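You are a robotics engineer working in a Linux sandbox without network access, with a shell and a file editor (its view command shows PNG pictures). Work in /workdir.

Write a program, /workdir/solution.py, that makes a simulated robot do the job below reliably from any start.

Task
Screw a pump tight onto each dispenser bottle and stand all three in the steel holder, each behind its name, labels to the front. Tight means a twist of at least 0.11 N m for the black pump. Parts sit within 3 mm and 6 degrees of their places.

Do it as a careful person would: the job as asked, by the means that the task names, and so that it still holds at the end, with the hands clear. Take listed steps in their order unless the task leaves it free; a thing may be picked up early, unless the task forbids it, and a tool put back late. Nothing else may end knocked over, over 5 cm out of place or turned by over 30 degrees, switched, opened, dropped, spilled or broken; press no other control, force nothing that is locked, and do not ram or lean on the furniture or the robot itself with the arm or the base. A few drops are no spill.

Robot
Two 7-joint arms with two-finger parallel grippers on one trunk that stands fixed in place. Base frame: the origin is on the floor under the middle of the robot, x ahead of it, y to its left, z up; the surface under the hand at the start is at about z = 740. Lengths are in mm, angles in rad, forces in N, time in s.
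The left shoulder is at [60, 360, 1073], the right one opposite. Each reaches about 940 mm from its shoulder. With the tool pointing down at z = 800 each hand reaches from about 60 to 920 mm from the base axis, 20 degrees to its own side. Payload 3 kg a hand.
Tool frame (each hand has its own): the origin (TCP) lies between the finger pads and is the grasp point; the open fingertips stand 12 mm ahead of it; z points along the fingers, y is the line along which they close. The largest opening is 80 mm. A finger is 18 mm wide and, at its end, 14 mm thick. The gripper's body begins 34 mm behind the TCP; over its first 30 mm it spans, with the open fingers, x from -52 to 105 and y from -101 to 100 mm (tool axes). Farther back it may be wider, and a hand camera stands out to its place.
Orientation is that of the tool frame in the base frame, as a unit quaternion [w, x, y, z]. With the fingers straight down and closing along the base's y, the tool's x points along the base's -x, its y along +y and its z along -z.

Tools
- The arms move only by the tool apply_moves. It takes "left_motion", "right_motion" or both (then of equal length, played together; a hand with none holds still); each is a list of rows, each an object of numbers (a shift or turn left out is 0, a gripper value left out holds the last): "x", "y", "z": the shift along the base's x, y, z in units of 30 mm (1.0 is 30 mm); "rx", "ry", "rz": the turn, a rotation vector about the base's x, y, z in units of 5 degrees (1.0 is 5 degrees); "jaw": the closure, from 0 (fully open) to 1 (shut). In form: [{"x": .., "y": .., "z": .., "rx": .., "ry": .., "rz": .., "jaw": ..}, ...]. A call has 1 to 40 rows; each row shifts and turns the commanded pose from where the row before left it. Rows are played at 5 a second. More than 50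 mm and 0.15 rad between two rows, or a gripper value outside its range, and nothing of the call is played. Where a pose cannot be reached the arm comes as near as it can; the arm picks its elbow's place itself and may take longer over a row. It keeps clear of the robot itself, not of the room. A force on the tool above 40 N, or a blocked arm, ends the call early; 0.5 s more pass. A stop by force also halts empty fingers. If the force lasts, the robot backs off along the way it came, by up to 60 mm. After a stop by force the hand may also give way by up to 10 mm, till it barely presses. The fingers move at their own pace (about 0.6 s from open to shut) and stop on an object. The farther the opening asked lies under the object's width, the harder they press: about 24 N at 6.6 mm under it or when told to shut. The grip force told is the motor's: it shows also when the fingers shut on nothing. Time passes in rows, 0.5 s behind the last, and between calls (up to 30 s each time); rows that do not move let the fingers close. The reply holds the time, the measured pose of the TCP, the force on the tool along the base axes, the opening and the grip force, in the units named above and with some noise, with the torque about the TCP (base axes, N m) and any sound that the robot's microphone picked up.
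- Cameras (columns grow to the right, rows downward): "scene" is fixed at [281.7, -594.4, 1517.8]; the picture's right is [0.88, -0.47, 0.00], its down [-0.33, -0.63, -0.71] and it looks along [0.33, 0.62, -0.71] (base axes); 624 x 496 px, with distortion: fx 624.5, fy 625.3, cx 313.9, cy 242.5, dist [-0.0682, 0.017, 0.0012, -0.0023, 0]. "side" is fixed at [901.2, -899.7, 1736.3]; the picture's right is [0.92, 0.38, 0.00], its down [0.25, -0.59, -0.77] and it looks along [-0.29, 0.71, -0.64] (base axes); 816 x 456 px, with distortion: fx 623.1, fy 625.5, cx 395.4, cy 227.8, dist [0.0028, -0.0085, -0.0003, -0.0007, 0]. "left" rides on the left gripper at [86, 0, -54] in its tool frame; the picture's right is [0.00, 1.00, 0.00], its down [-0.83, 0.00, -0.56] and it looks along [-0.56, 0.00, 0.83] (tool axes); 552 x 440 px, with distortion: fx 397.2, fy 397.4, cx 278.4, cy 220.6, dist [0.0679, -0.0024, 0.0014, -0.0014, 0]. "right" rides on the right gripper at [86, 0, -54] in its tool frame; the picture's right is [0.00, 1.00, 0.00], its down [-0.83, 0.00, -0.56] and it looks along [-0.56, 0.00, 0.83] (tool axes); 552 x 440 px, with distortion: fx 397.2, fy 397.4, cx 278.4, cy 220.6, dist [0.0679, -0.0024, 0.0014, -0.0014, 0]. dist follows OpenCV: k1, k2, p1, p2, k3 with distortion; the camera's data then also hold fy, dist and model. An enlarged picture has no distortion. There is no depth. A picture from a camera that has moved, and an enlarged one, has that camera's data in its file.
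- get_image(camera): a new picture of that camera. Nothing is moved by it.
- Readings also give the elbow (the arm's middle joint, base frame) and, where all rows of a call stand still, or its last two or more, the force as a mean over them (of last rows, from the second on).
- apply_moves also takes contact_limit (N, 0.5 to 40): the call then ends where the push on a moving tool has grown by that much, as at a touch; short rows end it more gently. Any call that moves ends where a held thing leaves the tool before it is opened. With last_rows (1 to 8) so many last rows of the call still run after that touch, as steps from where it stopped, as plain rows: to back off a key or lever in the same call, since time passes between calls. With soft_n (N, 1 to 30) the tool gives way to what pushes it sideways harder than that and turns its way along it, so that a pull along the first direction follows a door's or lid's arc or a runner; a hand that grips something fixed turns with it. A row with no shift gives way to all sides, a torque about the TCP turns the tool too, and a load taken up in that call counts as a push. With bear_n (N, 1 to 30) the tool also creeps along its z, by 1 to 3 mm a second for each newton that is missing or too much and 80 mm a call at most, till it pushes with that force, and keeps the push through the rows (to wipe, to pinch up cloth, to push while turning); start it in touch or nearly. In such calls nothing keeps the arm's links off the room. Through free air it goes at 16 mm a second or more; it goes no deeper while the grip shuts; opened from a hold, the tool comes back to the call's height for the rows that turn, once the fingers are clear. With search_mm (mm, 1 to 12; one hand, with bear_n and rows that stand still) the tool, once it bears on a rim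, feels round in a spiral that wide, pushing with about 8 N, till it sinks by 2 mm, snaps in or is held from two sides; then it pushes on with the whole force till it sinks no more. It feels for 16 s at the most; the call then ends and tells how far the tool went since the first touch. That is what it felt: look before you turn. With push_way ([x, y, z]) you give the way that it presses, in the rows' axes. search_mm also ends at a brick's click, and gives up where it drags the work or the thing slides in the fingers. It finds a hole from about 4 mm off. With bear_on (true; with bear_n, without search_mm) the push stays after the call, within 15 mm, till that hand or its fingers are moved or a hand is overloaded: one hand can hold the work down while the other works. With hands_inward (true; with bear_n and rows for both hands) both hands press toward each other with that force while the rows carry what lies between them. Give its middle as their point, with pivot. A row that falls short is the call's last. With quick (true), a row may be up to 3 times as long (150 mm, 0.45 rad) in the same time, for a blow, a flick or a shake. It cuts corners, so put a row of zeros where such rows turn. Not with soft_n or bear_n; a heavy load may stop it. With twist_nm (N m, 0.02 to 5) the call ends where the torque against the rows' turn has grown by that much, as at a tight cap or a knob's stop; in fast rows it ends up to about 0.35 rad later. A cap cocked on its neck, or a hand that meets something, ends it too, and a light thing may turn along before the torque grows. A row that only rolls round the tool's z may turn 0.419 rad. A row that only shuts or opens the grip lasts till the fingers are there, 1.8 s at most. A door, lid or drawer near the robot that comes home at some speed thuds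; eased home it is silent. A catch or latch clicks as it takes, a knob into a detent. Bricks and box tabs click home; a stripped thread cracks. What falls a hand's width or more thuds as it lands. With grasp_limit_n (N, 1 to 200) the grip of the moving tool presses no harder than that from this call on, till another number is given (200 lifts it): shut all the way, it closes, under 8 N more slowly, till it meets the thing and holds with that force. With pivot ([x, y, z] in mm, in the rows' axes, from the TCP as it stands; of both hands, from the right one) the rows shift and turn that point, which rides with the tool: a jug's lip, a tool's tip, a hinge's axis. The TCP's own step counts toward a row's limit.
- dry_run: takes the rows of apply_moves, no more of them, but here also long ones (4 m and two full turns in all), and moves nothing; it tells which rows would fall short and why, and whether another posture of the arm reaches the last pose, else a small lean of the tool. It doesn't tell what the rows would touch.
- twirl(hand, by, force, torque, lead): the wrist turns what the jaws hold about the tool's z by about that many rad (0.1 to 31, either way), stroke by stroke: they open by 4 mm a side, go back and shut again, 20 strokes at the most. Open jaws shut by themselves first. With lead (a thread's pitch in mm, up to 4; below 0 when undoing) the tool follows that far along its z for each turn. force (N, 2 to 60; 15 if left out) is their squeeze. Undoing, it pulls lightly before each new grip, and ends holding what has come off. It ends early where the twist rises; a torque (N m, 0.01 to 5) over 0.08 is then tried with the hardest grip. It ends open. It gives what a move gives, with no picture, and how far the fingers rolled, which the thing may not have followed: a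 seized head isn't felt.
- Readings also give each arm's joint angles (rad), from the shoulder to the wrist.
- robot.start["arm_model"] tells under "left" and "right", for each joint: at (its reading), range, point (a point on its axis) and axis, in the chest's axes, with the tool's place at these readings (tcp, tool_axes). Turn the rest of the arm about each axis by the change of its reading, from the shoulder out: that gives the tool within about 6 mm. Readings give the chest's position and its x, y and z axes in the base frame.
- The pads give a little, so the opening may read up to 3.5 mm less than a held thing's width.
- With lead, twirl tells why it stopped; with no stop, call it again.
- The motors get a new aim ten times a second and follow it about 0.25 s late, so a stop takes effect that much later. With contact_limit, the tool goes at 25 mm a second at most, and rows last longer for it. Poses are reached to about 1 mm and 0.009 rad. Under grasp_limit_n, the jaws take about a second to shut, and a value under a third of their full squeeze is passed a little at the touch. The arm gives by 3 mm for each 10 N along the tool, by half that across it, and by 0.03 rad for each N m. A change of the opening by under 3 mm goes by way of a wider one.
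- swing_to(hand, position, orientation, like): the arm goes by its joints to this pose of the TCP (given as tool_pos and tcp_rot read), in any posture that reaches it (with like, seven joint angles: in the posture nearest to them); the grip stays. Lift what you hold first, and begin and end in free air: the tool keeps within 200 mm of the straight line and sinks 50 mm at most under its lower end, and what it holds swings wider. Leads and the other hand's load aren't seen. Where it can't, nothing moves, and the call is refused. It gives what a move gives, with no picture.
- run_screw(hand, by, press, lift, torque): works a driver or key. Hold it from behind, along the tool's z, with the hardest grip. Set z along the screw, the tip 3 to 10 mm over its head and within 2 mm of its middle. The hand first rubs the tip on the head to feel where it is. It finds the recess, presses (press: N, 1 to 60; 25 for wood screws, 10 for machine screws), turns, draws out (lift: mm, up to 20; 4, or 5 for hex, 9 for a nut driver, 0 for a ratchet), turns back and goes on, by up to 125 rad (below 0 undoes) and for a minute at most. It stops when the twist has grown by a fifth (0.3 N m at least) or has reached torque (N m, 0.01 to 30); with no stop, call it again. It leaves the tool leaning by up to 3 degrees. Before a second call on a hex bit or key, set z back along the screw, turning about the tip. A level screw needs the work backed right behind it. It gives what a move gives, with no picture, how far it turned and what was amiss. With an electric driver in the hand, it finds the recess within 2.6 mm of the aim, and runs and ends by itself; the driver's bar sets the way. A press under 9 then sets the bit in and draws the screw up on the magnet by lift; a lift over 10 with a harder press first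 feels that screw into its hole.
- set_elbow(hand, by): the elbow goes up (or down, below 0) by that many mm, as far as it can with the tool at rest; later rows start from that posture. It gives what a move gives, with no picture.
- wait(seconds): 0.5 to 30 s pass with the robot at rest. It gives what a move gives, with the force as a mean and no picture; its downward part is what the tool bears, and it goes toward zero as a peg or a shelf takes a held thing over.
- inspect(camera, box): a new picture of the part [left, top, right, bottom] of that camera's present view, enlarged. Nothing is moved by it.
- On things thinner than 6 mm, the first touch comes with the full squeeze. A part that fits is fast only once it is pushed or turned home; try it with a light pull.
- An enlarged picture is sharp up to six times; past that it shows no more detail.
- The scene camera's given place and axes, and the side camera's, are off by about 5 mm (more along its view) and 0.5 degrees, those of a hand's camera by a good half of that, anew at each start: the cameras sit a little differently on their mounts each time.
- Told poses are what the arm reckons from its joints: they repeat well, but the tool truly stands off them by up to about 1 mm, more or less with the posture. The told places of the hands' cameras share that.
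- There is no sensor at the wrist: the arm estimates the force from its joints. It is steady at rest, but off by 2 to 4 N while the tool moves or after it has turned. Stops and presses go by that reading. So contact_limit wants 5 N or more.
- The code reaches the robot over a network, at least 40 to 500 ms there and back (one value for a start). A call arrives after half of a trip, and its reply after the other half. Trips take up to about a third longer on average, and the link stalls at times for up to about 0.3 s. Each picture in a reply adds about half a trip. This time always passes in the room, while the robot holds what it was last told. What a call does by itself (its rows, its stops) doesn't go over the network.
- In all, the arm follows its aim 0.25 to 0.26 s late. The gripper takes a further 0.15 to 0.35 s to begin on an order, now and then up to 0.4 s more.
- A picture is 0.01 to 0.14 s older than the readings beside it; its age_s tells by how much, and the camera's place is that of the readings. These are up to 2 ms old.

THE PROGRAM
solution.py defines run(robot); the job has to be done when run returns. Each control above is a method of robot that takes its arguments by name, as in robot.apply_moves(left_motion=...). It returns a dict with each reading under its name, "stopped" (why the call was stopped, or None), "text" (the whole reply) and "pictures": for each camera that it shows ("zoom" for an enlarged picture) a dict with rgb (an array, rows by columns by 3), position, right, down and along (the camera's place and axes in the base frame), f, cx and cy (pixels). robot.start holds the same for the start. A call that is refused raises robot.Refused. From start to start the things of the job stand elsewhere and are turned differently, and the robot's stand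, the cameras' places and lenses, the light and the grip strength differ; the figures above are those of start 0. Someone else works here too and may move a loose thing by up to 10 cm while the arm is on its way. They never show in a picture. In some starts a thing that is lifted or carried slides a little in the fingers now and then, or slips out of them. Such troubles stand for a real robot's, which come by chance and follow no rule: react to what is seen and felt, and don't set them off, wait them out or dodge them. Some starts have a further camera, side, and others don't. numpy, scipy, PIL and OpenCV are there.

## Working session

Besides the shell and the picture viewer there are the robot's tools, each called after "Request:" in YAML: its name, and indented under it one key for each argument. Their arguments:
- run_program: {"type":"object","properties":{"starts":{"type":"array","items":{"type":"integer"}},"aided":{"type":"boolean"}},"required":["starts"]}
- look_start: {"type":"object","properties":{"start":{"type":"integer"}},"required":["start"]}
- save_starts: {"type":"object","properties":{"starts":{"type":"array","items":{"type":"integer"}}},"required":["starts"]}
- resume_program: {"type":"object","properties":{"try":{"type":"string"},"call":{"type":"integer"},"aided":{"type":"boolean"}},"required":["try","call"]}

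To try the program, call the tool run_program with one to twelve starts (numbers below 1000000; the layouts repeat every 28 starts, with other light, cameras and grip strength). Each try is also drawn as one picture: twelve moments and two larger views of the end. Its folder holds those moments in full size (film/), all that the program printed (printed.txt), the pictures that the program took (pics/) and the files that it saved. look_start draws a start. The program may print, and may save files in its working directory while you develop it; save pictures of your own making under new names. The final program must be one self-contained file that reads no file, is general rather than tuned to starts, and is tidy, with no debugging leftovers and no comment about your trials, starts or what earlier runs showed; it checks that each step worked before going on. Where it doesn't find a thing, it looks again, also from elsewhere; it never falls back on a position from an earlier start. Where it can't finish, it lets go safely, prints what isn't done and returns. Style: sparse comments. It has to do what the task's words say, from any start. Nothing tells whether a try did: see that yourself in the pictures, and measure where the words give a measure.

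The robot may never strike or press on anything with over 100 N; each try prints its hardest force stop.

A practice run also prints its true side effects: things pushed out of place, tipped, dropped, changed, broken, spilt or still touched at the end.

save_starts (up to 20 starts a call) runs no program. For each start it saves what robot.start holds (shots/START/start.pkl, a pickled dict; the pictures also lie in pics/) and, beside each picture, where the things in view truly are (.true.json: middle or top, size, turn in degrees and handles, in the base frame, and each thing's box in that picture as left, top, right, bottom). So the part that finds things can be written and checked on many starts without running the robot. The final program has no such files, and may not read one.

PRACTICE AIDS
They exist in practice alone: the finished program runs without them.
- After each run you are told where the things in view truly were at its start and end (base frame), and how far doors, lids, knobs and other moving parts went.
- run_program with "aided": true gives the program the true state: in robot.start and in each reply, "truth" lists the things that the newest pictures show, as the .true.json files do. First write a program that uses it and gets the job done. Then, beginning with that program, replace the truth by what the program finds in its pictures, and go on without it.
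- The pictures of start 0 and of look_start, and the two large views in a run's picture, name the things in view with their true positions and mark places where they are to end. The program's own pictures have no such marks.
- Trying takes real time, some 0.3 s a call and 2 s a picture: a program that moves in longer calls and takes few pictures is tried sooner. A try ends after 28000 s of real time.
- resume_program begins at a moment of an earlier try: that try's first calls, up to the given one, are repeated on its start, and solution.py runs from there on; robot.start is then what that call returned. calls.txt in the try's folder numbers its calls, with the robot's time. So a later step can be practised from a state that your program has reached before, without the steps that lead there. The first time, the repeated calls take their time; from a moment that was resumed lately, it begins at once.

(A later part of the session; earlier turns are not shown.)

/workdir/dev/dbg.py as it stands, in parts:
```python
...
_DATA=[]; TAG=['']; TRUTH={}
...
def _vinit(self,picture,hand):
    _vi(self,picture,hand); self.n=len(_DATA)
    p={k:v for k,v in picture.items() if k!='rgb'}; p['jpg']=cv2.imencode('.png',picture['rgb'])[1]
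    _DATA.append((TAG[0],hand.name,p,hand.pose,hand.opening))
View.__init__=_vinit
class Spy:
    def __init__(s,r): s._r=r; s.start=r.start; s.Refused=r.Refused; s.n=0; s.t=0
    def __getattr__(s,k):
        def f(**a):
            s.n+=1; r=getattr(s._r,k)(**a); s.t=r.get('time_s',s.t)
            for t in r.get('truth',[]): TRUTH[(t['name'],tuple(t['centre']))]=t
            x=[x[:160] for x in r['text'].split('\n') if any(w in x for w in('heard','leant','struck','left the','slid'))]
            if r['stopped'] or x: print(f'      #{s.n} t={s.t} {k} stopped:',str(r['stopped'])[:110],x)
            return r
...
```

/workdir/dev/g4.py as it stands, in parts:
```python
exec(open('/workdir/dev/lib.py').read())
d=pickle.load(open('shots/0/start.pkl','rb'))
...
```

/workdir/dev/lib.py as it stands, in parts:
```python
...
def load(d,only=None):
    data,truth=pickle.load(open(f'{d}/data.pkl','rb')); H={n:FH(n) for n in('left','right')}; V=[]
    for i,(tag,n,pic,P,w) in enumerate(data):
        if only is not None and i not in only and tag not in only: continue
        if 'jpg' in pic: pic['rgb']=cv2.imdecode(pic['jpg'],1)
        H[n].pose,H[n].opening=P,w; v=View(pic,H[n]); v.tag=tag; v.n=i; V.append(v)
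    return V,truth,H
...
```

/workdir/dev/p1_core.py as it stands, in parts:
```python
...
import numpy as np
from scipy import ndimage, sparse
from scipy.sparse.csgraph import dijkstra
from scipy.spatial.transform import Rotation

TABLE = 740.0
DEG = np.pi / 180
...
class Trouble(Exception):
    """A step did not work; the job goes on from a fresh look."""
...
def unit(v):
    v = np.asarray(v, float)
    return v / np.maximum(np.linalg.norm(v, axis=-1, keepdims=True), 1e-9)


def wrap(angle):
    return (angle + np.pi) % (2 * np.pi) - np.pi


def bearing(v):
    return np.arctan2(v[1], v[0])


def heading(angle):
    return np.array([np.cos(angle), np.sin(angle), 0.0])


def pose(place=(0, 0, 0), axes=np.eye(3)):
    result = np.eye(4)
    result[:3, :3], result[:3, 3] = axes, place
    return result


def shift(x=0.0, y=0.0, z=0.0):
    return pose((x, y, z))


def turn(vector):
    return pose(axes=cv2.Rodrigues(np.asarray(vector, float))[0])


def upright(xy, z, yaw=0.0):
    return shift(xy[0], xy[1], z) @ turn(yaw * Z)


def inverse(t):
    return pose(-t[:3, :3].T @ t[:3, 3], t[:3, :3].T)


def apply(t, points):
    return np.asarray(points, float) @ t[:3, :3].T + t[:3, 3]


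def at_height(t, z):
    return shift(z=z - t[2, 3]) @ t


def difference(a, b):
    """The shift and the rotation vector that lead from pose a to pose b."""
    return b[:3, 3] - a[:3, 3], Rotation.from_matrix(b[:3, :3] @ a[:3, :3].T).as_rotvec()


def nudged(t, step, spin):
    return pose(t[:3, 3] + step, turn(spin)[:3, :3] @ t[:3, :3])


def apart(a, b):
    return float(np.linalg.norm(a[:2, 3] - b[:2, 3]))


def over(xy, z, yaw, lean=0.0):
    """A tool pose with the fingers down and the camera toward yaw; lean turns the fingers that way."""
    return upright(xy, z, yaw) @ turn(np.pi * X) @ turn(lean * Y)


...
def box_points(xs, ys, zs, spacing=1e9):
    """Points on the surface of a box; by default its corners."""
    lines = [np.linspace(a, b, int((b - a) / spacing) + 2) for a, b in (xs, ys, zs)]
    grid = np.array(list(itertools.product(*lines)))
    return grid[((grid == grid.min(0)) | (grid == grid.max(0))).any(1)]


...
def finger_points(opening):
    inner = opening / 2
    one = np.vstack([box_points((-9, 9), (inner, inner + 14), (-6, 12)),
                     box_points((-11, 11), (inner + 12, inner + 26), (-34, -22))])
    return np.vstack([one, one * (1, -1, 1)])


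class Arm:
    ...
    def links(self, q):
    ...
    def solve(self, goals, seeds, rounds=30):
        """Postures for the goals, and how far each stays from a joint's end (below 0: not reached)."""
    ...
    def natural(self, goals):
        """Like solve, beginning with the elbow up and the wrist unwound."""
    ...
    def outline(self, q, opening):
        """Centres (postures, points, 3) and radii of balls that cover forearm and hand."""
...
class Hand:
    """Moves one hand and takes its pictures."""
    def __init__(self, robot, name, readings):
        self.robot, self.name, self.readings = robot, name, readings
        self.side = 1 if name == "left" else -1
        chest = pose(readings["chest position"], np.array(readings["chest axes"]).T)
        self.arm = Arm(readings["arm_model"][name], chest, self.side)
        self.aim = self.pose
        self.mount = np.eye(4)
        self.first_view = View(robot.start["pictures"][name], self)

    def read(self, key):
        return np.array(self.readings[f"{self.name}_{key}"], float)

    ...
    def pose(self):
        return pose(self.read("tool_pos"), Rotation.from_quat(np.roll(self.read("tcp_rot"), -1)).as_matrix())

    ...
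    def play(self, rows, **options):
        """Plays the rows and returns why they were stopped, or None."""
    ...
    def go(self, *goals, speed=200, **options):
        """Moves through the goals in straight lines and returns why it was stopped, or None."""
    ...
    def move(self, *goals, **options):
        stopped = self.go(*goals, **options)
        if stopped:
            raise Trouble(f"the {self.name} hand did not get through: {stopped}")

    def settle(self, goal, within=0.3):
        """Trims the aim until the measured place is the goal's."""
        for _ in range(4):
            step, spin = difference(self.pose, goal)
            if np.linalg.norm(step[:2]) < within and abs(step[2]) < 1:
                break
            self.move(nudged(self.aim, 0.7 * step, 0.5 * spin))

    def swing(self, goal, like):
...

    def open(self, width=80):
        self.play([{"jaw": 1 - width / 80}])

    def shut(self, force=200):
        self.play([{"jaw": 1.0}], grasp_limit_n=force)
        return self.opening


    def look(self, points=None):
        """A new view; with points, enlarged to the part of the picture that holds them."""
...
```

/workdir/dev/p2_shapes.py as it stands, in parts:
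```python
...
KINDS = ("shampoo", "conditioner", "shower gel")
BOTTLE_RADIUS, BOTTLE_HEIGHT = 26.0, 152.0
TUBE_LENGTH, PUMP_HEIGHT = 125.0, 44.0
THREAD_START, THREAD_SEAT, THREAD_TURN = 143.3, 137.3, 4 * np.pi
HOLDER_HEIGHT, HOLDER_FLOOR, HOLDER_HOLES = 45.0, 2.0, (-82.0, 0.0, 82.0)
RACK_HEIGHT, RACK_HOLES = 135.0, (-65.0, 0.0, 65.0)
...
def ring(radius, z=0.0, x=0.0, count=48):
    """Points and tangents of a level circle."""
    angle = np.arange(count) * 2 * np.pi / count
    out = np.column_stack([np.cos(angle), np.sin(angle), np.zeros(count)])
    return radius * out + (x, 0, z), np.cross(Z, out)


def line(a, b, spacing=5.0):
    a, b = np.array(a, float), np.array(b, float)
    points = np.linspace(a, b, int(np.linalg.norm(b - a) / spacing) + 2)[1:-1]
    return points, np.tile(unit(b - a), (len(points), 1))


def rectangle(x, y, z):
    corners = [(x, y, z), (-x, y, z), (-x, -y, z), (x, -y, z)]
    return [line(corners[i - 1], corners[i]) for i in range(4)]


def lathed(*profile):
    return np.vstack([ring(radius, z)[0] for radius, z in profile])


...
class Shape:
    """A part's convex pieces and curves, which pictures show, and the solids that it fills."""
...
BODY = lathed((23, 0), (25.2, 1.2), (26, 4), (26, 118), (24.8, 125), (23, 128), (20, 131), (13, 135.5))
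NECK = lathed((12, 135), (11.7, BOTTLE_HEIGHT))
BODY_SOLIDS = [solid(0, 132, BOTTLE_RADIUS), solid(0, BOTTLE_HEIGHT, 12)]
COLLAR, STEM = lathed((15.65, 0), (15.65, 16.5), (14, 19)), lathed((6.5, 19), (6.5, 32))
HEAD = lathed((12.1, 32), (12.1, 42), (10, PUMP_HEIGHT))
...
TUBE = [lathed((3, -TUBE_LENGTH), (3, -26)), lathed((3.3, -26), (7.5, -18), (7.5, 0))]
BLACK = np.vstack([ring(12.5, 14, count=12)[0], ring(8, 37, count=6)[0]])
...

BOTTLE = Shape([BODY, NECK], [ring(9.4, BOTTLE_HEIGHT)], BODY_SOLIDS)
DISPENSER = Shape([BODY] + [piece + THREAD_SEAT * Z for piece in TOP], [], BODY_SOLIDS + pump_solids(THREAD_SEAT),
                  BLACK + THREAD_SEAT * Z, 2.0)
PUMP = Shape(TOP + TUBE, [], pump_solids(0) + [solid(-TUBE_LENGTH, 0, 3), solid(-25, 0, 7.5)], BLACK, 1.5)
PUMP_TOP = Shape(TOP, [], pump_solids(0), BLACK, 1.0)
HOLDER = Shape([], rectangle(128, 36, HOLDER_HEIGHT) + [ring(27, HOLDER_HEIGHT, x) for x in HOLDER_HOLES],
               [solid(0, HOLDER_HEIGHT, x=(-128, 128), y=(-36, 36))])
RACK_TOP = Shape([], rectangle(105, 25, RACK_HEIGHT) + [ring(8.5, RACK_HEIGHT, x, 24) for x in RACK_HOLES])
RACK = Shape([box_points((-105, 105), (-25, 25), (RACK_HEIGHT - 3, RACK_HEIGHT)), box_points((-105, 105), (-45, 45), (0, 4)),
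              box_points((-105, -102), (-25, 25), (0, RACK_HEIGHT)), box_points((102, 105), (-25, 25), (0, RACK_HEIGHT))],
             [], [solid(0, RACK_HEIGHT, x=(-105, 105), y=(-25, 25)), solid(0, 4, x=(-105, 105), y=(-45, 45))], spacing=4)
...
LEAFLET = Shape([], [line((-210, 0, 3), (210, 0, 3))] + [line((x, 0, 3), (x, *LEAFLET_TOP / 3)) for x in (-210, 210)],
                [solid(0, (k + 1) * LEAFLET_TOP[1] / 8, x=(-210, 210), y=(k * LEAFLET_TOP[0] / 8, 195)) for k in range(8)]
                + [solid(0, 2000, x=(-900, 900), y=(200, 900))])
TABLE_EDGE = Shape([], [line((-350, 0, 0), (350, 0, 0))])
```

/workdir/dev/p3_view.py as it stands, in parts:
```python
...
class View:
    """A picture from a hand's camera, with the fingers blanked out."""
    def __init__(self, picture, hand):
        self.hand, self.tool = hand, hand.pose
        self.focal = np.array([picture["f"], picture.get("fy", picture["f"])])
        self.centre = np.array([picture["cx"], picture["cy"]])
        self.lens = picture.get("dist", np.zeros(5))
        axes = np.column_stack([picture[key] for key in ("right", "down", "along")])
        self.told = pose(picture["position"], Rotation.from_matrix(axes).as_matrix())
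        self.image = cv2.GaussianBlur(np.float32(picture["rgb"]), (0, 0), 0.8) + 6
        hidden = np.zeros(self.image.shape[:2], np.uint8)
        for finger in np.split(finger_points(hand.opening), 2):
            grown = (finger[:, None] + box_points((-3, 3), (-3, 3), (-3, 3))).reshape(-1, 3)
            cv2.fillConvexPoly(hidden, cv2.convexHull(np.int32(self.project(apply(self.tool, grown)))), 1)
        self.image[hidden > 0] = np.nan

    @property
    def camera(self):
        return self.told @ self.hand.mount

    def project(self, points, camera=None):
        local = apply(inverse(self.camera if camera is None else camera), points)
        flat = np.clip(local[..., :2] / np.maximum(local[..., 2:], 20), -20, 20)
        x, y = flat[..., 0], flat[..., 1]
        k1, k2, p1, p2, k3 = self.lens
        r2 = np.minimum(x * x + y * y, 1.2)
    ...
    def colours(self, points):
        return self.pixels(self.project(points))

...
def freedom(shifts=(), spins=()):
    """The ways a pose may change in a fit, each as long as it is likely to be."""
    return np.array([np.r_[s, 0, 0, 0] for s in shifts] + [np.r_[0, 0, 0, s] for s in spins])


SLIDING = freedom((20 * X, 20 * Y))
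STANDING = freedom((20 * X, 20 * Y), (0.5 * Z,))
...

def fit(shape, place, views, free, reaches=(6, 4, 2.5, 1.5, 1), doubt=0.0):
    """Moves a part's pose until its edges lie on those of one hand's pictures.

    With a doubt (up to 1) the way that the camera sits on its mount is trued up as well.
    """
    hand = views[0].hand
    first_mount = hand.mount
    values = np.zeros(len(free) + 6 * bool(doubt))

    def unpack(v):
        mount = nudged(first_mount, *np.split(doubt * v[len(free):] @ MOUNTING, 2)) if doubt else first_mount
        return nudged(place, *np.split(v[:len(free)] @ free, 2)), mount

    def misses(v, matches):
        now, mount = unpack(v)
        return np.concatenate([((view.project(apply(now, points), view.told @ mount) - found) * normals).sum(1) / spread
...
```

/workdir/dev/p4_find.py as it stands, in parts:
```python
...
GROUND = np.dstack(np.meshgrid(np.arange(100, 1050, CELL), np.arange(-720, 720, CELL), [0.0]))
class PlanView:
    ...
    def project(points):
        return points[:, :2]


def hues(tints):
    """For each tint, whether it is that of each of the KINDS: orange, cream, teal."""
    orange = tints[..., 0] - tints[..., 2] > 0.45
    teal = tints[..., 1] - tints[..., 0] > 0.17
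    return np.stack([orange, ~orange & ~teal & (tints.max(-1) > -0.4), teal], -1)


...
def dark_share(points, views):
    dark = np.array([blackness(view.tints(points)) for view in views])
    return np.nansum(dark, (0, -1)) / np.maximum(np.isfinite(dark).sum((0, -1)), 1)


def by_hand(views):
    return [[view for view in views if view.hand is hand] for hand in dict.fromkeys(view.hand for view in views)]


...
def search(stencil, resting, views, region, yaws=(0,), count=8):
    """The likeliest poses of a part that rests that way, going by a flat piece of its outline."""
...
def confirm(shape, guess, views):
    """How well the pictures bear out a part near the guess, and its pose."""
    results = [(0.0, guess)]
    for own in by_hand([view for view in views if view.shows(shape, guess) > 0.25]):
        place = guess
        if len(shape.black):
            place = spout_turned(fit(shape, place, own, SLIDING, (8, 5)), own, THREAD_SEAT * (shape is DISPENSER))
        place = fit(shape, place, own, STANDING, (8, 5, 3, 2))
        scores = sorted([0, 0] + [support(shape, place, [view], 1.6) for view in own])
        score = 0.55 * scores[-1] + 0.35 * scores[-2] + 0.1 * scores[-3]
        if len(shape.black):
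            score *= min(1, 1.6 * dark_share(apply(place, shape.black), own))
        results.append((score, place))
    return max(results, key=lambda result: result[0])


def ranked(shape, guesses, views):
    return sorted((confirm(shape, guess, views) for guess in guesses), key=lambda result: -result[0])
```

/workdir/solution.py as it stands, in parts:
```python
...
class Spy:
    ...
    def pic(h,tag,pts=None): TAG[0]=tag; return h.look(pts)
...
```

```bash
cd /workdir; python - <<'E'
s=open('dev/p1_core.py').read()
s=s.replace("from scipy import ndimage, sparse\nfrom scipy.sparse.csgraph import dijkstra\n","from scipy import ndimage\n")
s=s.replace('''def at_height(t, z):
    return shift(z=z - t[2, 3]) @ t
''','''def raised(t, by):
    return shift(z=by) @ t


def at_height(t, z):
    return raised(t, z - t[2, 3])


def yaw_of(t):
    return bearing(t[:, 0])
''')
s=s.replace('''        self.mount = np.eye(4)
        self.first_view''','''        self.load, self.grip = None, None
        self.mount, self.doubt = np.eye(4), 1.0
        self.first_view''')
s=s.replace('''    def open(self, width=80):
        self.play([{"jaw": 1 - width / 80}])
''','''    def lower(self, goal, speed=25, limit=7):
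        """Goes down to the goal or till something bears; returns the height that is left."""
        for _ in range(3):
            before = self.pose[2, 3]
            if not self.go(goal, speed=speed, contact_limit=limit):
                break
            if before - self.pose[2, 3] < 1.5:
                break
        return self.pose[2, 3] - goal[2, 3]

    def open(self, width=80):
        self.load = None
        if abs(self.opening - width) > 1.5:
            self.play([{"jaw": 1 - width / 80}])
''')
open('dev/p1_core.py','w').write(s)
s=open('dev/p3_view.py').read()
a=s.index("        hidden = np.zeros"); b=s.index("    @property\n    def camera")
s=s[:a]+'''        self.blank(self.tool, np.split(finger_points(hand.opening), 2))

    def blank(self, place, pieces):
        hidden = np.zeros(self.image.shape[:2], np.uint8)
        for piece in pieces:
            grown = (piece[:, None] + box_points((-3, 3), (-3, 3), (-3, 3))).reshape(-1, 3)
            cv2.fillConvexPoly(hidden, cv2.convexHull(np.int32(self.project(apply(place, grown)))), 1)
        self.image[hidden > 0] = np.nan

'''+s[b:]
open('dev/p3_view.py','w').write(s)
E
cat >> dev/p4_find.py <<'E'


def kind_of(place, views):
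    body = apply(place, lathed((19, 20), (19, 120)))
    tints = np.vstack([view.tints(body) for view in views])
    orange, cream, teal = hues(tints).sum(0) / max(np.isfinite(tints[:, 0]).sum(), 1)
    shares = (orange, cream / 2, teal)
    return KINDS[np.argmax(shares)] if max(shares) > 0.15 else None


def read_label(place, views):
    """How far a bottle's label is turned from the front of its pose, by the ends of the printed name."""
    angles = np.arange(720) * DEG / 2
    out = np.column_stack([np.sin(angles), -np.cos(angles), 0 * angles])
    wall = apply(place, BOTTLE_RADIUS * out + np.arange(69, 92, 0.5)[:, None, None] * Z)
    ink, facing = [], []
    for view in views:
        grey = np.log(view.colours(wall).mean(2))
        paper = np.minimum(np.maximum.accumulate(grey), np.maximum.accumulate(grey[::-1])[::-1])
        ink.append((paper - grey).max(0))
        toward = out @ unit(apply(inverse(place), view.camera[:3, 3]) * (1, 1, 0))
        facing.append(np.where(np.isnan(ink[-1]), -1, toward))
    ink = np.nan_to_num(np.choose(np.argmax(facing, 0), ink))
    inked = ink > max(0.1, 0.45 * np.percentile(ink, 92))
    rough = bearing((inked @ np.cos(angles), inked @ np.sin(angles)))
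    spread = wrap(angles[inked] - rough)
    name = spread[np.abs(spread) < 66 * DEG]
    if len(name) < max(80, 0.9 * len(spread)) or not 98 * DEG < np.ptp(name) < 118 * DEG:
        raise Trouble("a label could not be read")
    return wrap(rough + (name.min() + name.max()) / 2)


def read_names(place, view):
    """The kinds that the coloured name plates on the holder's front ask for, or None."""
    shares = []
    for x in HOLDER_HOLES:
        tints = view.tints(apply(place, box_points((x - 32, x + 32), (-36.5, -36.5), (10, 33), 3)))
        shares.append(hues(tints).mean(0))
    order = max(itertools.permutations(range(3)), key=lambda kinds: np.prod(np.choose(kinds, np.transpose(shares))))
    return [KINDS[k] for k in order] if np.choose(order, np.transpose(shares)).min() > 0.3 else None


def lying(radius):
    return shift(z=TABLE + radius) @ turn(90 * DEG * Y)


ON_TABLE = shift(z=TABLE)


class Part:
    def __init__(self, shape, name):
        self.shape, self.name, self.place = shape, name, None
        self.label, self.turned, self.tight, self.checked = 0.0, 0.0, False, False

    @property
    def standing(self):
        return self.place[2, 2] > 0.8

    @property
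    def frame(self):
        """Its pose; if it lies, with its x axis down however it is rolled."""
        if self.standing:
            return self.place
        return self.place @ turn(bearing(-self.place[2]) * Z)

    def distance(self, points):
        return self.shape.distance(apply(inverse(self.place), points))


class Scene:
    """Where everything is, as last seen."""

    def __init__(self):
        self.holder, self.rack = Part(HOLDER, "holder"), Part(RACK, "rack")
        self.leaflet, self.edge = Part(LEAFLET, "leaflet"), Part(TABLE_EDGE, "table's edge")
        self.bottles, self.pumps, self.names = [Part(BOTTLE, kind) for kind in KINDS], [], None

    @property
    def parts(self):
        every = [self.holder, self.rack, self.leaflet, *self.bottles, *self.pumps]
        return [part for part in every if part.place is not None]

    def inside_edge(self, points):
        return apply(inverse(self.edge.place), points)[..., 1]

    def hole(self, bottle):
        return self.holder.place @ shift(HOLDER_HOLES[self.names.index(bottle.name)], 0, HOLDER_FLOOR)

    def hooks(self):
        return [self.rack.place @ shift(x, 0, RACK_HEIGHT) for x in RACK_HOLES]

    def free_spots(self, part, room):
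        """Places between the arms with so much bare table round them."""
        spots = box_points((300, 700), (-200, 330), (TABLE, TABLE), 28)[::2]
        gaps = [other.distance(spots + z * Z) for other in self.parts if other is not part for z in (2, 15, 170)]
        return spots[(np.min(gaps, 0) > room) & (self.inside_edge(spots) > room + 15)]

    @staticmethod
    def locate(part, stencil, views, region, yaws, sure, count=4):
        """Finds a part where it last was, or else anywhere in the region."""
        last = part.place
        results = [] if last is None else ranked(part.shape, [last @ shift(x) for x in HOLDER_HOLES], views)
        if not results or results[0][0] < sure:
            results += ranked(part.shape, search(stencil, ON_TABLE, views, region, yaws, count), views)
        score, place = max(results, key=lambda result: result[0], default=(0, None))
        if score < 0.35:
            raise Trouble(f"the {part.name} was not found")
        part.place = place @ turn(np.pi * Z) if last is not None and place[:3, 0] @ last[:3, 0] < 0 else place

    def update(self, views):
        """Finds everything in the views."""
        self.locate(self.holder, HOLDER, views, True, range(0, 180, 3), 0.6)
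        if self.leaflet.place is None:
            for own in by_hand(views):
                fit(HOLDER, self.holder.place, own, STANDING, (10, 8, 5, 3, 2, 1.5, 1), doubt=1.0)
            ahead = GROUND[..., 0] - self.holder.place[0, 3]
            self.locate(self.edge, TABLE_EDGE, views, (ahead < -40) & (abs(GROUND[..., 1]) < 50), range(-100, -79), 0)
            self.locate(self.leaflet, LEAFLET_FOOT, views, ahead > 40, range(-120, -59, 2), 0)
        region = (self.inside_edge(GROUND) > 0) & (self.leaflet.distance(GROUND + TABLE * Z) > 0)
        self.locate(self.rack, RACK_TOP, views, region & (self.inside_edge(GROUND) > 45), range(0, 180, 3), 0.7, 14)
        self.find_bottles(views, region)
        self.find_pumps(views, region)

    def find_bottles(self, views, region):
        guesses = (lambda: [bottle.place for bottle in self.bottles if bottle.place is not None],
                   lambda: search(MOUTH, ON_TABLE, views, region),
                   lambda: search(CROWN, ON_TABLE, views, region),
                   lambda: search(Shape([BODY, NECK]), lying(BOTTLE_RADIUS), views, region, range(0, 360, 6), 16))
        found = {}
        for guess in guesses:
            for score, place in ranked(BARE_BODY, guess(), views):
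                kind = kind_of(place, views) if score > 0.38 else None
                if kind and kind not in found and all(apart(place, other) > 30 for other in found.values()):
                    found[kind] = place
            if len(found) == len(KINDS):
                break
        for bottle in self.bottles:
            last, bottle.place = bottle.place, found.get(bottle.name)
            if bottle.place is not None:
                capped = bottle.tight or dark_share(apply(bottle.place, DISPENSER.black), views) > 0.45
                bottle.shape = DISPENSER if capped else BOTTLE
                bottle.place = confirm(bottle.shape, bottle.place, views)[1]
            bottle.checked = bottle.checked and bottle.place is not None and apart(bottle.place, last) < 8

    def find_pumps(self, views, region):
        wanted = sum(bottle.shape is BOTTLE for bottle in self.bottles)
        places = [place for score, place in ranked(PUMP_TOP, self.hooks(), views) if score > 0.25]
        guesses = (lambda: [pump.place for pump in self.pumps if not pump.standing],
                   lambda: search(FLAT_PUMP, lying(COLLAR_RADIUS), views, region, range(0, 360, 5)))
        for guess in guesses:
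            for score, place in ranked(PUMP, guess(), views) if len(places) < wanted else []:
                if score > 0.42 and len(places) < wanted and all(apart(place, other) > 25 for other in places):
                    places.append(place)
        self.pumps = [Part(PUMP, "pump") for _ in places]
        for pump, place in zip(self.pumps, places):
            pump.place = place

    def missing(self):
        lost = [f"the {bottle.name} bottle" for bottle in self.bottles if bottle.place is None]
        return lost + ["a pump"] * (sum(bottle.shape is BOTTLE for bottle in self.bottles) - len(self.pumps))
E
python - <<'E'
s=open('/workdir/dev/p2_shapes.py').read()
s=s.replace("TUBE_LENGTH, PUMP_HEIGHT = 125.0, 44.0","TUBE_LENGTH, PUMP_HEIGHT, COLLAR_RADIUS = 125.0, 44.0, 15.65")
s=s.replace("COLLAR, STEM = lathed((15.65, 0), (15.65, 16.5), (14, 19)), lathed((6.5, 19), (6.5, 32))","COLLAR = lathed((COLLAR_RADIUS, 0), (COLLAR_RADIUS, 16.5), (14, 19))\nSTEM = lathed((6.5, 19), (6.5, 32))")
l="RACK_TOP = Shape([], rectangle(105, 25, RACK_HEIGHT) + [ring(8.5, RACK_HEIGHT, x, 24) for x in RACK_HOLES])\n"
s=s.replace(l,"")
s=s.replace("BOTTLE = Shape([BODY, NECK]","BARE_BODY = Shape([BODY, NECK])\nBOTTLE = Shape([BODY, NECK]")
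s+='''
# Flat pieces of the parts, to search for.
MOUTH = Shape([], [ring(9.4, BOTTLE_HEIGHT)])
CROWN = Shape([HEAD + THREAD_SEAT * Z], black=ring(8, THREAD_SEAT + 40, count=6)[0])
FLAT_PUMP = Shape([COLLAR, HEAD, *TUBE], black=BLACK)
'''+l+'''LEAFLET_FOOT = Shape([], [line((-210, 0, 3), (210, 0, 3))])
'''
open('/workdir/dev/p2_shapes.py','w').write(s)
E
cat > dev/p5_move.py <<'E'


# ---------------------------------------------------------------- handling things

class Grasp:
    """Where the tool is on a part's axis, and how thick the part is there."""

    def __init__(self, height, width, yaw, lean, cost=0.0):
        self.tool = over((0, 0), height, yaw * DEG, lean * DEG) @ shift(z=-3.5)
        self.width, self.opening, self.cost = width, 80 if width > 40 else width + 16, cost

    def suits(self, shape):
        body = np.vstack([box_points((-20, 20), (-40, 40), (-40, -34), 4), finger_points(self.opening)])
        return shape.distance(apply(self.tool, body)).min() > 2


def collar_grasps(height, leans=(0,)):
    """Grasps on the collar's flats that keep the fingers off the spout."""
    return [Grasp(height + 12.5, 30.5, front + aside, lean, abs(aside) / 60 + abs(lean) / 8)
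            for front in (-90, 90) for aside in (0, -30, 30) for lean in leans]


def grasps_for(part):
    if not part.standing:
        height, width = (10, 31) if part.shape is PUMP else (102, 51.5)
        return [Grasp(height, width, yaw, sign * lean, abs(lean - 65) / 30)
                for yaw, sign in ((0, 1), (180, -1)) for lean in (45, 55, 65, 75, 90)]
    leans = (0, -12, 12, -24, 24)
    if part.shape is BOTTLE:
        return [Grasp(146, 24, yaw, lean, abs(lean) / 8) for yaw in range(0, 360, 30) for lean in leans]
    return [grasp for grasp in collar_grasps(THREAD_SEAT * (part.shape is DISPENSER), leans) if grasp.suits(part.shape)]


def all_round(places, step=30):
    return [place @ turn(yaw * DEG * Z) for place in places for yaw in range(0, 360, step)]


class Handler:
    """Plans and makes the moves that look at, take and set down things."""

    def __init__(self, robot):
        readings = dict(robot.start)
        self.robot, self.scene = robot, Scene()
        self.left, self.right = self.hands = [Hand(robot, name, readings) for name in ("left", "right")]

    def other(self, hand):
        return self.right if hand is self.left else self.left

    def clearance(self, hand, postures, opening, ignore=None):
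        """How far the arm stays from the table, the things and the other arm."""
        centres, radii = hand.arm.outline(postures, opening)
        radii = radii + 8 * (radii > 0)
        gaps = centres[..., 2] - TABLE + 30 * (np.arange(len(radii)) >= len(radii) - len(finger_points(0)))
        for part in self.scene.parts:
            if part is not ignore and part is not hand.load:
                gaps = np.minimum(gaps, part.distance(centres))
        gaps = (gaps - radii).min(1)
        other = self.other(hand)
        (theirs,), sizes = other.arm.outline(other.joints, other.opening)
        mine, its = np.flatnonzero(radii), np.flatnonzero(sizes)
        between = np.linalg.norm(centres[:, mine, None] - theirs[its], axis=-1) - radii[mine, None] - sizes[its]
        # Beside and behind the robot's stand there may be furniture.
        aside = np.minimum(STAND_SIDE - np.abs(centres[:, 0, 1]), TABLE_SIDE - np.abs(centres[:, mine, 1]).max(1))
        return np.minimum(np.minimum(gaps, aside), between.min((1, 2)))

    def rate(self, hand, goals, opening=80, rise=0, ignore=None):
        """What it costs to bring the tool down on each goal; infinite where it can't be done."""
        goals = np.reshape(goals, (-1, 4, 4))
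        postures, slack = hand.arm.natural(goals)
        if rise:
            slack = np.minimum(slack, hand.arm.solve(raised(goals, rise), postures)[1])
        costs = np.full(len(goals), np.inf)
        reached = np.flatnonzero(slack > 0.09)
        for batch in np.array_split(reached, len(reached) // 200 + 1) if len(reached) else []:
            gap = self.clearance(hand, postures[batch], opening, ignore)
            costs[batch] = np.where(gap > 3, 0.4 / np.minimum(slack[batch], 0.6) + 20 / np.clip(gap, 3, 40), np.inf)
        return costs

    def travel(self, hand, goal):
        """Brings the tool to the goal, over whatever stands between."""
        arm, start = hand.arm, hand.aim
        (last,), (slack,) = arm.natural(goal)
        if slack < 0.02:
            raise Trouble(f"the {hand.name} hand can't reach there")
        step, spin = difference(start, goal)
        if np.linalg.norm(step[:2]) < 20 and np.linalg.norm(spin) < 0.3:
            return hand.move(goal)
        for height in range(900, 1300, 30):
            ends = [at_height(end, max(end[2, 3], height)) for end in (start, goal)]
            for end, low in zip(ends, (start, goal)):
                inward = (arm.shoulder - end[:3, 3]) * (1, 1, 0)
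                if np.linalg.norm(inward) > 700:
                    end[:3, 3] += 0.4 * unit(inward) * max(end[2, 3] - max(low[2, 3], 1060), 0)
            (first, second), slack = arm.solve(ends, np.array([hand.joints, last]))
            if slack.min() < 0:
                continue
            way = np.linspace(first, second, 24)
            gap = self.clearance(hand, way, hand.opening).min()
            if hand.load:
                carried = arm.links(way)[-1] @ arm.tool @ hand.grip
                points = np.vstack([apply(place, hand.load.shape.corners[::4]) for place in carried])
                gap = min([gap, points[:, 2].min() - TABLE]
                          + [part.distance(points).min() for part in self.scene.parts if part is not hand.load])
            if gap > 25:
                break
        else:
            raise Trouble(f"there is no free way for the {hand.name} hand")
        if ends[0][2, 3] > start[2, 3]:
            hand.move(at_height(start, min(ends[0][2, 3], max(start[2, 3], 1060))), ends[0])
        hand.swing(ends[1], second)
        if ends[1][2, 3] > goal[2, 3]:
            hand.move(at_height(goal, min(ends[1][2, 3], max(goal[2, 3], 1060))), goal)

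    def park(self, hand):
        goal = over((470, hand.side * 430), 1180, np.pi)
        if np.abs(hand.aim - goal)[:3, 3].max() > 15:
            self.travel(hand, goal)

    def look_from(self, hands, point, bearings, slopes, distance):
        """A view of a point from the handiest of these sides and heights."""
        options = []
        for hand in hands:
            lens = apply(inverse(hand.first_view.tool), hand.first_view.told[:3, 3])
            goals = []
            for side, slope in itertools.product(bearings, np.multiply(slopes, DEG)):
                eye = point + distance * (np.cos(slope) * heading(side) + np.sin(slope) * Z)
                goals.append(over(eye, eye[2], side, slope - 60 * DEG) @ pose(-lens))
            options += zip(self.rate(hand, goals) + np.linspace(0, 1, len(goals)), itertools.repeat(hand), goals)
        cost, hand, goal = min(options, key=lambda option: option[0])
        if not np.isfinite(cost):
            raise Trouble("there is no place to look from")
        self.travel(hand, goal)
        return hand

    def sight(self, hand, part, free=None, least=0.45):
        """Measures a part that the hand is near."""
        shape = PUMP_TOP if part.shape is PUMP and part.standing else part.shape
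        view = hand.look(apply(part.place, shape.corners) + 8 * unit(shape.corners - shape.corners.mean(0)))
        if shape in (HOLDER, RACK):
            for other in self.scene.bottles + self.scene.pumps:
                if other.place is not None:
                    view.blank(other.place, other.shape.pieces)
        if free is None:
            free = STANDING if part.standing else resting_freedom(part.place)
        place = fit(shape, part.place, [view], free, (8, 6, 4, 2.5, 1.5, 1, 0.7))
        if support(shape, place, [view]) < least:
            raise Trouble(f"the {part.name} is not where it was")
        part.place = place

    def circuit(self, hand, part):
        """Tool poses over a standing part, with the camera on four sides of it."""
        top = apply(part.place, part.shape.corners)[:, 2].max()
        middle = over(part.place[:2, 3], top + 45, bearing(hand.arm.shoulder - part.place[:3, 3]))
        roll = hand.arm.roll_sign * (hand.arm.low[6] + hand.arm.high[6]) / 2
        return [middle @ turn((roll + side) * Z) for side in (-2.25, -0.75, 0.75, 2.25)]

    def look_round(self, hand, part):
        """Measures a standing part from all sides, which also trues up the hand's camera."""
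        shape = PUMP_TOP if part.shape is PUMP else part.shape
        views = []
        for goal in self.circuit(hand, part):
            hand.move(goal) if views else self.travel(hand, goal)
            views.append(hand.look(apply(part.place, shape.corners * (1.3, 1.3, 1))))
        mount = hand.mount
        place = fit(shape, part.place, views, STANDING, (10, 8, 6, 4, 2.5, 1.5, 1, 0.7), hand.doubt)
        if min(support(shape, place, [view]) for view in views) < 0.4:
            hand.mount = mount
            raise Trouble(f"the {part.name} is not where it was")
        part.place, hand.doubt = place, 0.5 if shape is PUMP_TOP else 0.2
        return views

    def plan(self, part, grasps, targets, rises, hands=None):
        """The best hand, grasp and target for moving a part, or None."""
        options = []
        for hand in hands or self.hands:
            taking = [self.rate(hand, part.frame @ grasp.tool, grasp.opening, rises[0], part)[0] + grasp.cost
                      for grasp in grasps]
            for k in np.argsort(taking)[:max(4, 1500 // len(targets))]:
                if np.isfinite(taking[k]):
                    costs = self.rate(hand, np.array(targets) @ grasps[k].tool, grasps[k].opening, rises[1], part)
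                    options.append((taking[k] + costs.min(), hand, grasps[k], targets[costs.argmin()]))
        best = min(options, key=lambda option: option[0], default=(np.inf,))
        return best[1:] if np.isfinite(best[0]) else None

    def take(self, hand, part, grasp, free=None):
        hand.open(grasp.opening)
        self.travel(hand, raised(part.frame @ grasp.tool, HOVER))
        self.sight(hand, part, free)
        goal = part.frame @ grasp.tool
        hand.move(raised(goal, HOVER - 10))
        if hand.lower(goal) > 3:
            raise Trouble(f"the fingers met something at the {part.name}")
        hand.settle(goal)
        if abs(hand.shut() - grasp.width) > 4:
            raise Trouble(f"the fingers missed the {part.name}")
        hand.load, hand.grip = part, inverse(hand.pose) @ part.place

    def check_grip(self, hand):
        """Measures how the load sits in the fingers now."""
        part, (across, closing, along) = hand.load, hand.pose[:3, :3].T
        free = freedom((3 * across, 0.7 * closing, 3 * along), (2 * DEG * across, 6 * DEG * closing, 2 * DEG * along))
        view = hand.look()
        place = fit(part.shape, hand.pose @ hand.grip, [view], free, (10, 8, 6, 4, 2.5, 1.5, 1, 0.7), about=hand.pose)
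        if support(part.shape, place, [view]) < 0.35:
            raise Trouble(f"the {part.name} does not sit right in the fingers")
        part.place, hand.grip = place, inverse(hand.pose) @ place

    def bring(self, hand, target, rise):
        """Carries the load to just over its target."""
        self.travel(hand, raised(target, rise) @ inverse(hand.grip))
        self.check_grip(hand)

    def set_down(self, hand, target, rise, opening):
        goal = target @ inverse(hand.grip)
        hand.move(raised(goal, rise))
        hand.settle(raised(goal, rise))
        if hand.lower(raised(goal, 4)) > 2 or hand.lower(raised(goal, -1.5), speed=8, limit=5) > 5:
            hand.move(raised(goal, rise), speed=80)
            raise Trouble(f"the {hand.load.name} met something on its way down")
        hand.load.place = target
        hand.open(opening)
        hand.move(raised(hand.aim, HOVER), speed=100)
E
cat > dev/p6_job.py <<'E'


# ---------------------------------------------------------------- the job

STATIONS = (((480, 370), 1270, 180, 26), ((630, 370), 1220, 180, 14), ((590, 80), 1220, 180, 14), ((480, 80), 1270, 180, 26))
MORE_STATIONS = (((440, 440), 1130, 180, 38), ((690, 400), 1090, 20, 12), ((660, 100), 1090, 20, 12), ((430, 130), 1130, 180, 38))
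HOLD_HEIGHT = 59.0
PUMP_LIFT = TUBE_LENGTH + 20


class Job(Handler):
    def survey(self):
        """Looks over the whole table, and again from elsewhere if something is not found."""
        views = []
        for stations in (STATIONS, MORE_STATIONS):
            for hand in self.hands:
                self.park(self.other(hand))
                for (x, y), z, yaw, lean in stations:
                    self.travel(hand, over((x, hand.side * y), z, -yaw * DEG, lean * DEG))
                    hand.open()
                    views.append(hand.look())
            self.park(self.right)
            try:
                self.scene.update(views)
            except Trouble:
                if stations is MORE_STATIONS:
                    raise
            else:
                if not self.scene.missing():
                    return

    def true_up(self, hand):
        parts = [part for part in self.scene.bottles + self.scene.pumps if part.place is not None and part.standing]
        costs = [self.rate(hand, self.circuit(hand, part)).max() + (part.shape is PUMP) for part in parts]
        if np.isfinite(min(costs, default=np.inf)):
            self.look_round(hand, parts[np.argmin(costs)])
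            self.park(hand)

    def read_holder(self):
        holder = self.scene.holder
        for spread, flip in itertools.product(((0, -0.3, 0.3), (0.6, 0.9), (-0.6, -0.9)), (0, np.pi)):
            place = holder.place @ turn(flip * Z)
            try:
                hand = self.look_from(self.hands, apply(place, (0, -36, 20)), bearing(-place[:, 1]) + np.array(spread),
                                      (55, 62, 69, 76), 300)
            except Trouble:
                continue
            self.scene.names = read_names(place, hand.look())
            self.park(hand)
            if self.scene.names:
                holder.place = place
                return
        raise Trouble("the names on the holder could not be read")

    def carry(self, part, grasps, targets, rises=(HOVER, HOVER), onto=None):
        """Moves a part to the handiest of the targets; returns whether there was a way to."""
        way = self.plan(part, grasps, targets, rises) if len(targets) else None
        if not way:
            return False
        hand, grasp, target = way
        self.take(hand, part, grasp)
        target = target @ inverse(part.frame) @ part.place
        hand.move(raised(hand.aim, rises[0]), speed=80)
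        self.bring(hand, target, rises[1])
        if onto:
            relative = inverse(onto.place) @ target
            self.sight(hand, onto, least=0.2)
            target = onto.place @ relative
        self.set_down(hand, target, rises[1], grasp.opening)
        return True

    def holds(self, bottle, spots):
        """For each spot, the cost of screwing a pump on there and the left hand's best grasp."""
        grasps = [Grasp(HOLD_HEIGHT, 51.5, yaw, 90) for yaw in range(-150, -9, 14)]
        stand_in, costs = Part(BOTTLE, bottle.name), []
        for spot in spots:
            stand_in.place = pose(spot)
            costs.append(raised(np.array(self.circuit(self.right, stand_in)), -44))
        costs = self.rate(self.right, costs, 46, PUMP_LIFT + 15, bottle).reshape(len(spots), -1).max(1)
        holding = np.full((len(spots), len(grasps)), np.inf)
        usable = np.isfinite(costs)
        if usable.any():
            goals = [pose(spot) @ grasp.tool for spot in np.array(spots)[usable] for grasp in grasps]
            holding[usable] = self.rate(self.left, goals, 80, 150, bottle).reshape(-1, len(grasps))
        return costs + holding.min(1), [grasps[k] for k in holding.argmin(1)]

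    def bring_to_work(self, bottle):
        """Stands a bottle where one hand can hold it while the other turns."""
        spots = self.scene.free_spots(bottle, 55)
        costs = self.holds(bottle, spots)[0]
        best = [pose(spots[k]) for k in np.argsort(costs) if np.isfinite(costs[k])]
        anywhere = [pose(spot) for spot in spots[::3]]
        if not any(self.carry(bottle, grasps_for(bottle), all_round(places)) for places in (best[:2], best[2:14], anywhere)):
            raise Trouble(f"there is no way to move the {bottle.name} bottle")

    def hang_up(self, pump):
        """Hangs a lying pump in the rack; if it can't be taken so, lays it where there is more room."""
        scene = self.scene
        hooks = [hook for hook in scene.hooks() if all(apart(hook, other.place) > 20 for other in scene.pumps)]
        if self.carry(pump, grasps_for(pump), all_round(hooks, 15), (HOVER, PUMP_LIFT), scene.rack):
            return
        grasps = [Grasp(height, width, yaw, sign * lean, abs(height) / 40 + abs(lean - 90) / 30)
                  for height, width in ((10, 31), (-38, 5), (-60, 5), (-85, 5), (-110, 5))
                  for yaw, sign in ((0, 1), (180, -1)) for lean in (70, 90, 110, 125)]
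        places = [upright(spot, 0, yaw * DEG) @ lying(COLLAR_RADIUS) @ shift(z=40)
                  for spot in scene.free_spots(pump, 95)[::2] for yaw in range(0, 360, 45)]
        if not self.carry(pump, grasps, places):
            raise Trouble("there is no way to pick up a pump")

    def steady(self, bottle, grasp):
        """The left hand takes hold of a standing bottle while the right one watches."""
        left, right, foot = self.left, self.right, bottle.place[:3, 3]
        opposite = bearing(grasp.tool[:, 2]) + np.array([0, -0.5, 0.5, -1, 1])
        self.look_from([right], foot + 90 * Z, opposite, (42, 48), 380)
        left.open()
        self.travel(left, raised(pose(foot) @ grasp.tool, 150))
        self.sight(right, bottle, freedom((2 * X, 2 * Y)), 0.35)
        if np.linalg.norm(bottle.place[:3, 3] - foot) > 4:
            raise Trouble(f"the {bottle.name} bottle has moved")
        goal = pose(foot) @ grasp.tool
        left.move(raised(goal, 90), speed=80)
        if left.lower(goal) > 3:
            raise Trouble("the left hand met something")
        left.settle(goal)
        if abs(left.shut() - grasp.width) > 4:
            raise Trouble(f"the fingers missed the {bottle.name} bottle")
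        options = [over(foot, TABLE + 235, side) for side in opposite]
        self.travel(right, options[np.argmin(self.rate(right, options))])
        self.sight(right, bottle, least=0.35)

    def room_to_turn(self, posture):
        arm = self.right.arm
        return (arm.high[6] - posture[..., 6] if arm.roll_sign > 0 else posture[..., 6] - arm.low[6]) - 0.3

    def turnable(self, grasps, place):
        """Those grasps from which the wrist can go on turning."""
        postures, _ = self.right.arm.natural([place @ grasp.tool for grasp in grasps])
        return [grasp for grasp, room in zip(grasps, self.room_to_turn(postures)) if room > 1.2]

    def fetch_pump(self, bottle):
        """Takes a pump from the rack and brings its tube into the bottle, the spout over the label."""
        right, seat = self.right, bottle.place @ shift(z=THREAD_START) @ turn(bottle.label * Z)
        for pump in sorted((pump for pump in self.scene.pumps if pump.standing), key=lambda p: apart(p.place, seat)):
            way = self.plan(pump, self.turnable(collar_grasps(0), seat), [raised(seat, 60)], (PUMP_LIFT, 95), [right])
            if way:
                break
        else:
            raise Trouble("no pump can be taken from the rack")
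        self.take(right, pump, way[1])
        right.move(raised(right.aim, PUMP_LIFT), speed=100)
        self.bring(right, seat, PUMP_LIFT + 8)
        for rise in (PUMP_LIFT - 5, 40):
            if right.lower(raised(seat, rise) @ inverse(right.grip)) > 3:
                raise Trouble("the tube did not go into the bottle")
        bottle.turned = 0.0
        return seat

    def seat_pump(self, seat):
        """Lets the collar down over the neck, trying round about if it lands on the rim."""
        right = self.right
        goal = seat @ inverse(right.grip)
        tries = [0 * X] + [r * heading(k * 2 * np.pi / n) for r, n in ((1.1, 6), (2.1, 10), (3.1, 14)) for k in range(n)]
        for offset in tries:
            right.move(pose(offset) @ raised(goal, 13), speed=40)
            right.settle(pose(offset) @ raised(goal, 13))
            right.go(raised(right.aim, -15), speed=12, contact_limit=5)
            if right.pose[2, 3] - goal[2, 3] < 6.5:
                return
            right.move(raised(right.aim, 5), speed=40)
        raise Trouble("the collar did not go over the neck")

    def twist(self):
        """The twist between the two hands, from a few readings at rest."""
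        readings = []
        for _ in range(3):
            self.right.play([{}])
            readings.append(self.right.read("torque")[2] - self.left.read("torque")[2])
        return np.mean(readings) / 2

    def screw(self, bottle):
        """Turns the pump stroke by stroke until the twist has risen well over what is asked."""
        right = self.right
        pitch = (THREAD_START - THREAD_SEAT) / THREAD_TURN
        limit = bottle.turned + THREAD_TURN + np.pi
        while bottle.turned < limit:
            room, slack_twist = self.room_to_turn(right.joints), self.twist()
            while room > 0.01:
                angle = min(room, np.clip(THREAD_TURN - 30 * DEG - bottle.turned, 5 * DEG, np.pi / 2))
                right.move(right.aim @ shift(z=pitch * angle) @ turn(angle * Z))
                room, bottle.turned = room - angle, bottle.turned + angle
                if all(self.twist() - slack_twist > 0.28 for _ in range(2)):
                    bottle.tight = True
                    return
            held = right.pose
            right.open(46)
            back = held @ turn(-np.pi * Z)
            right.move(raised(held, 55), raised(held, 55) @ turn(-np.pi / 2 * Z), raised(back, 55))
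            right.move(back, speed=80)
            right.settle(back)
            if abs(right.shut() - 30.5) > 3:
                raise Trouble("the fingers missed the collar")
        raise Trouble("the pump did not come tight")

    def fit_pump(self, bottle, hold):
        left, right = self.left, self.right
        views = self.look_round(right, bottle)
        bottle.label = read_label(bottle.place, views)
        self.steady(bottle, hold)
        if bottle.shape is BOTTLE:
            seat = self.fetch_pump(bottle)
            self.scene.pumps.remove(right.load)
        else:
            pump = Part(PUMP, "pump")
            seat = pump.place = bottle.place @ shift(z=THREAD_START)
            grasp = min(self.turnable(collar_grasps(0), seat), key=lambda g: g.cost + self.rate(right, raised(seat @ g.tool, 40))[0])
            self.take(right, pump, grasp, freedom((X, Y, 8 * Z), (0.5 * Z,)))
        if (right.pose @ right.grip)[2, 3] > seat[2, 3] + 4:
            self.seat_pump(seat)
        right.load, bottle.shape = None, DISPENSER
        right.play([{}] * 8, bear_n=8)
        right.aim = right.pose
        self.screw(bottle)
        right.open(46)
        right.move(raised(right.aim, HOVER), speed=100)
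        self.park(right)
        left.open()
        left.move(raised(left.aim, 160), speed=100)

    def stand(self, bottle):
        """Stands a finished dispenser behind its name, its label to the front."""
        costs = [self.rate(hand, self.circuit(hand, bottle)).max() for hand in self.hands]
        if np.isfinite(min(costs)) and apart(bottle.place, self.scene.hole(bottle)) > 10:
            hand = self.hands[np.argmin(costs)]
            views = self.look_round(hand, bottle)
            bottle.label = read_label(bottle.place, views)
            self.park(hand)
        target = self.scene.hole(bottle) @ turn(-bottle.label * Z)
        if not self.carry(bottle, grasps_for(bottle), [target], onto=self.scene.holder):
            self.bring_to_work(bottle)
            return
        hand = min(self.hands, key=lambda hand: apart(hand.pose, target))
        self.sight(hand, bottle, least=0.3)
        self.sight(hand, self.scene.holder, least=0.2)
        step, spin = difference(self.scene.hole(bottle), bottle.place @ turn(bottle.label * Z))
        bottle.checked = np.linalg.norm(step) < 2.5 and np.linalg.norm(spin) < 3.5 * DEG

    def advance(self, bottle):
        """Takes the next step with a bottle."""
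        if bottle.place is None:
            raise Trouble(f"the {bottle.name} bottle was not found")
        if not bottle.standing:
            return self.bring_to_work(bottle)
        if bottle.tight:
            return self.stand(bottle)
        if bottle.shape is BOTTLE and not any(pump.standing for pump in self.scene.pumps):
            if not self.scene.pumps:
                raise Trouble("no pump was found")
            return self.hang_up(self.scene.pumps[0])
        (cost,), (hold,) = self.holds(bottle, [bottle.place[:3, 3]])
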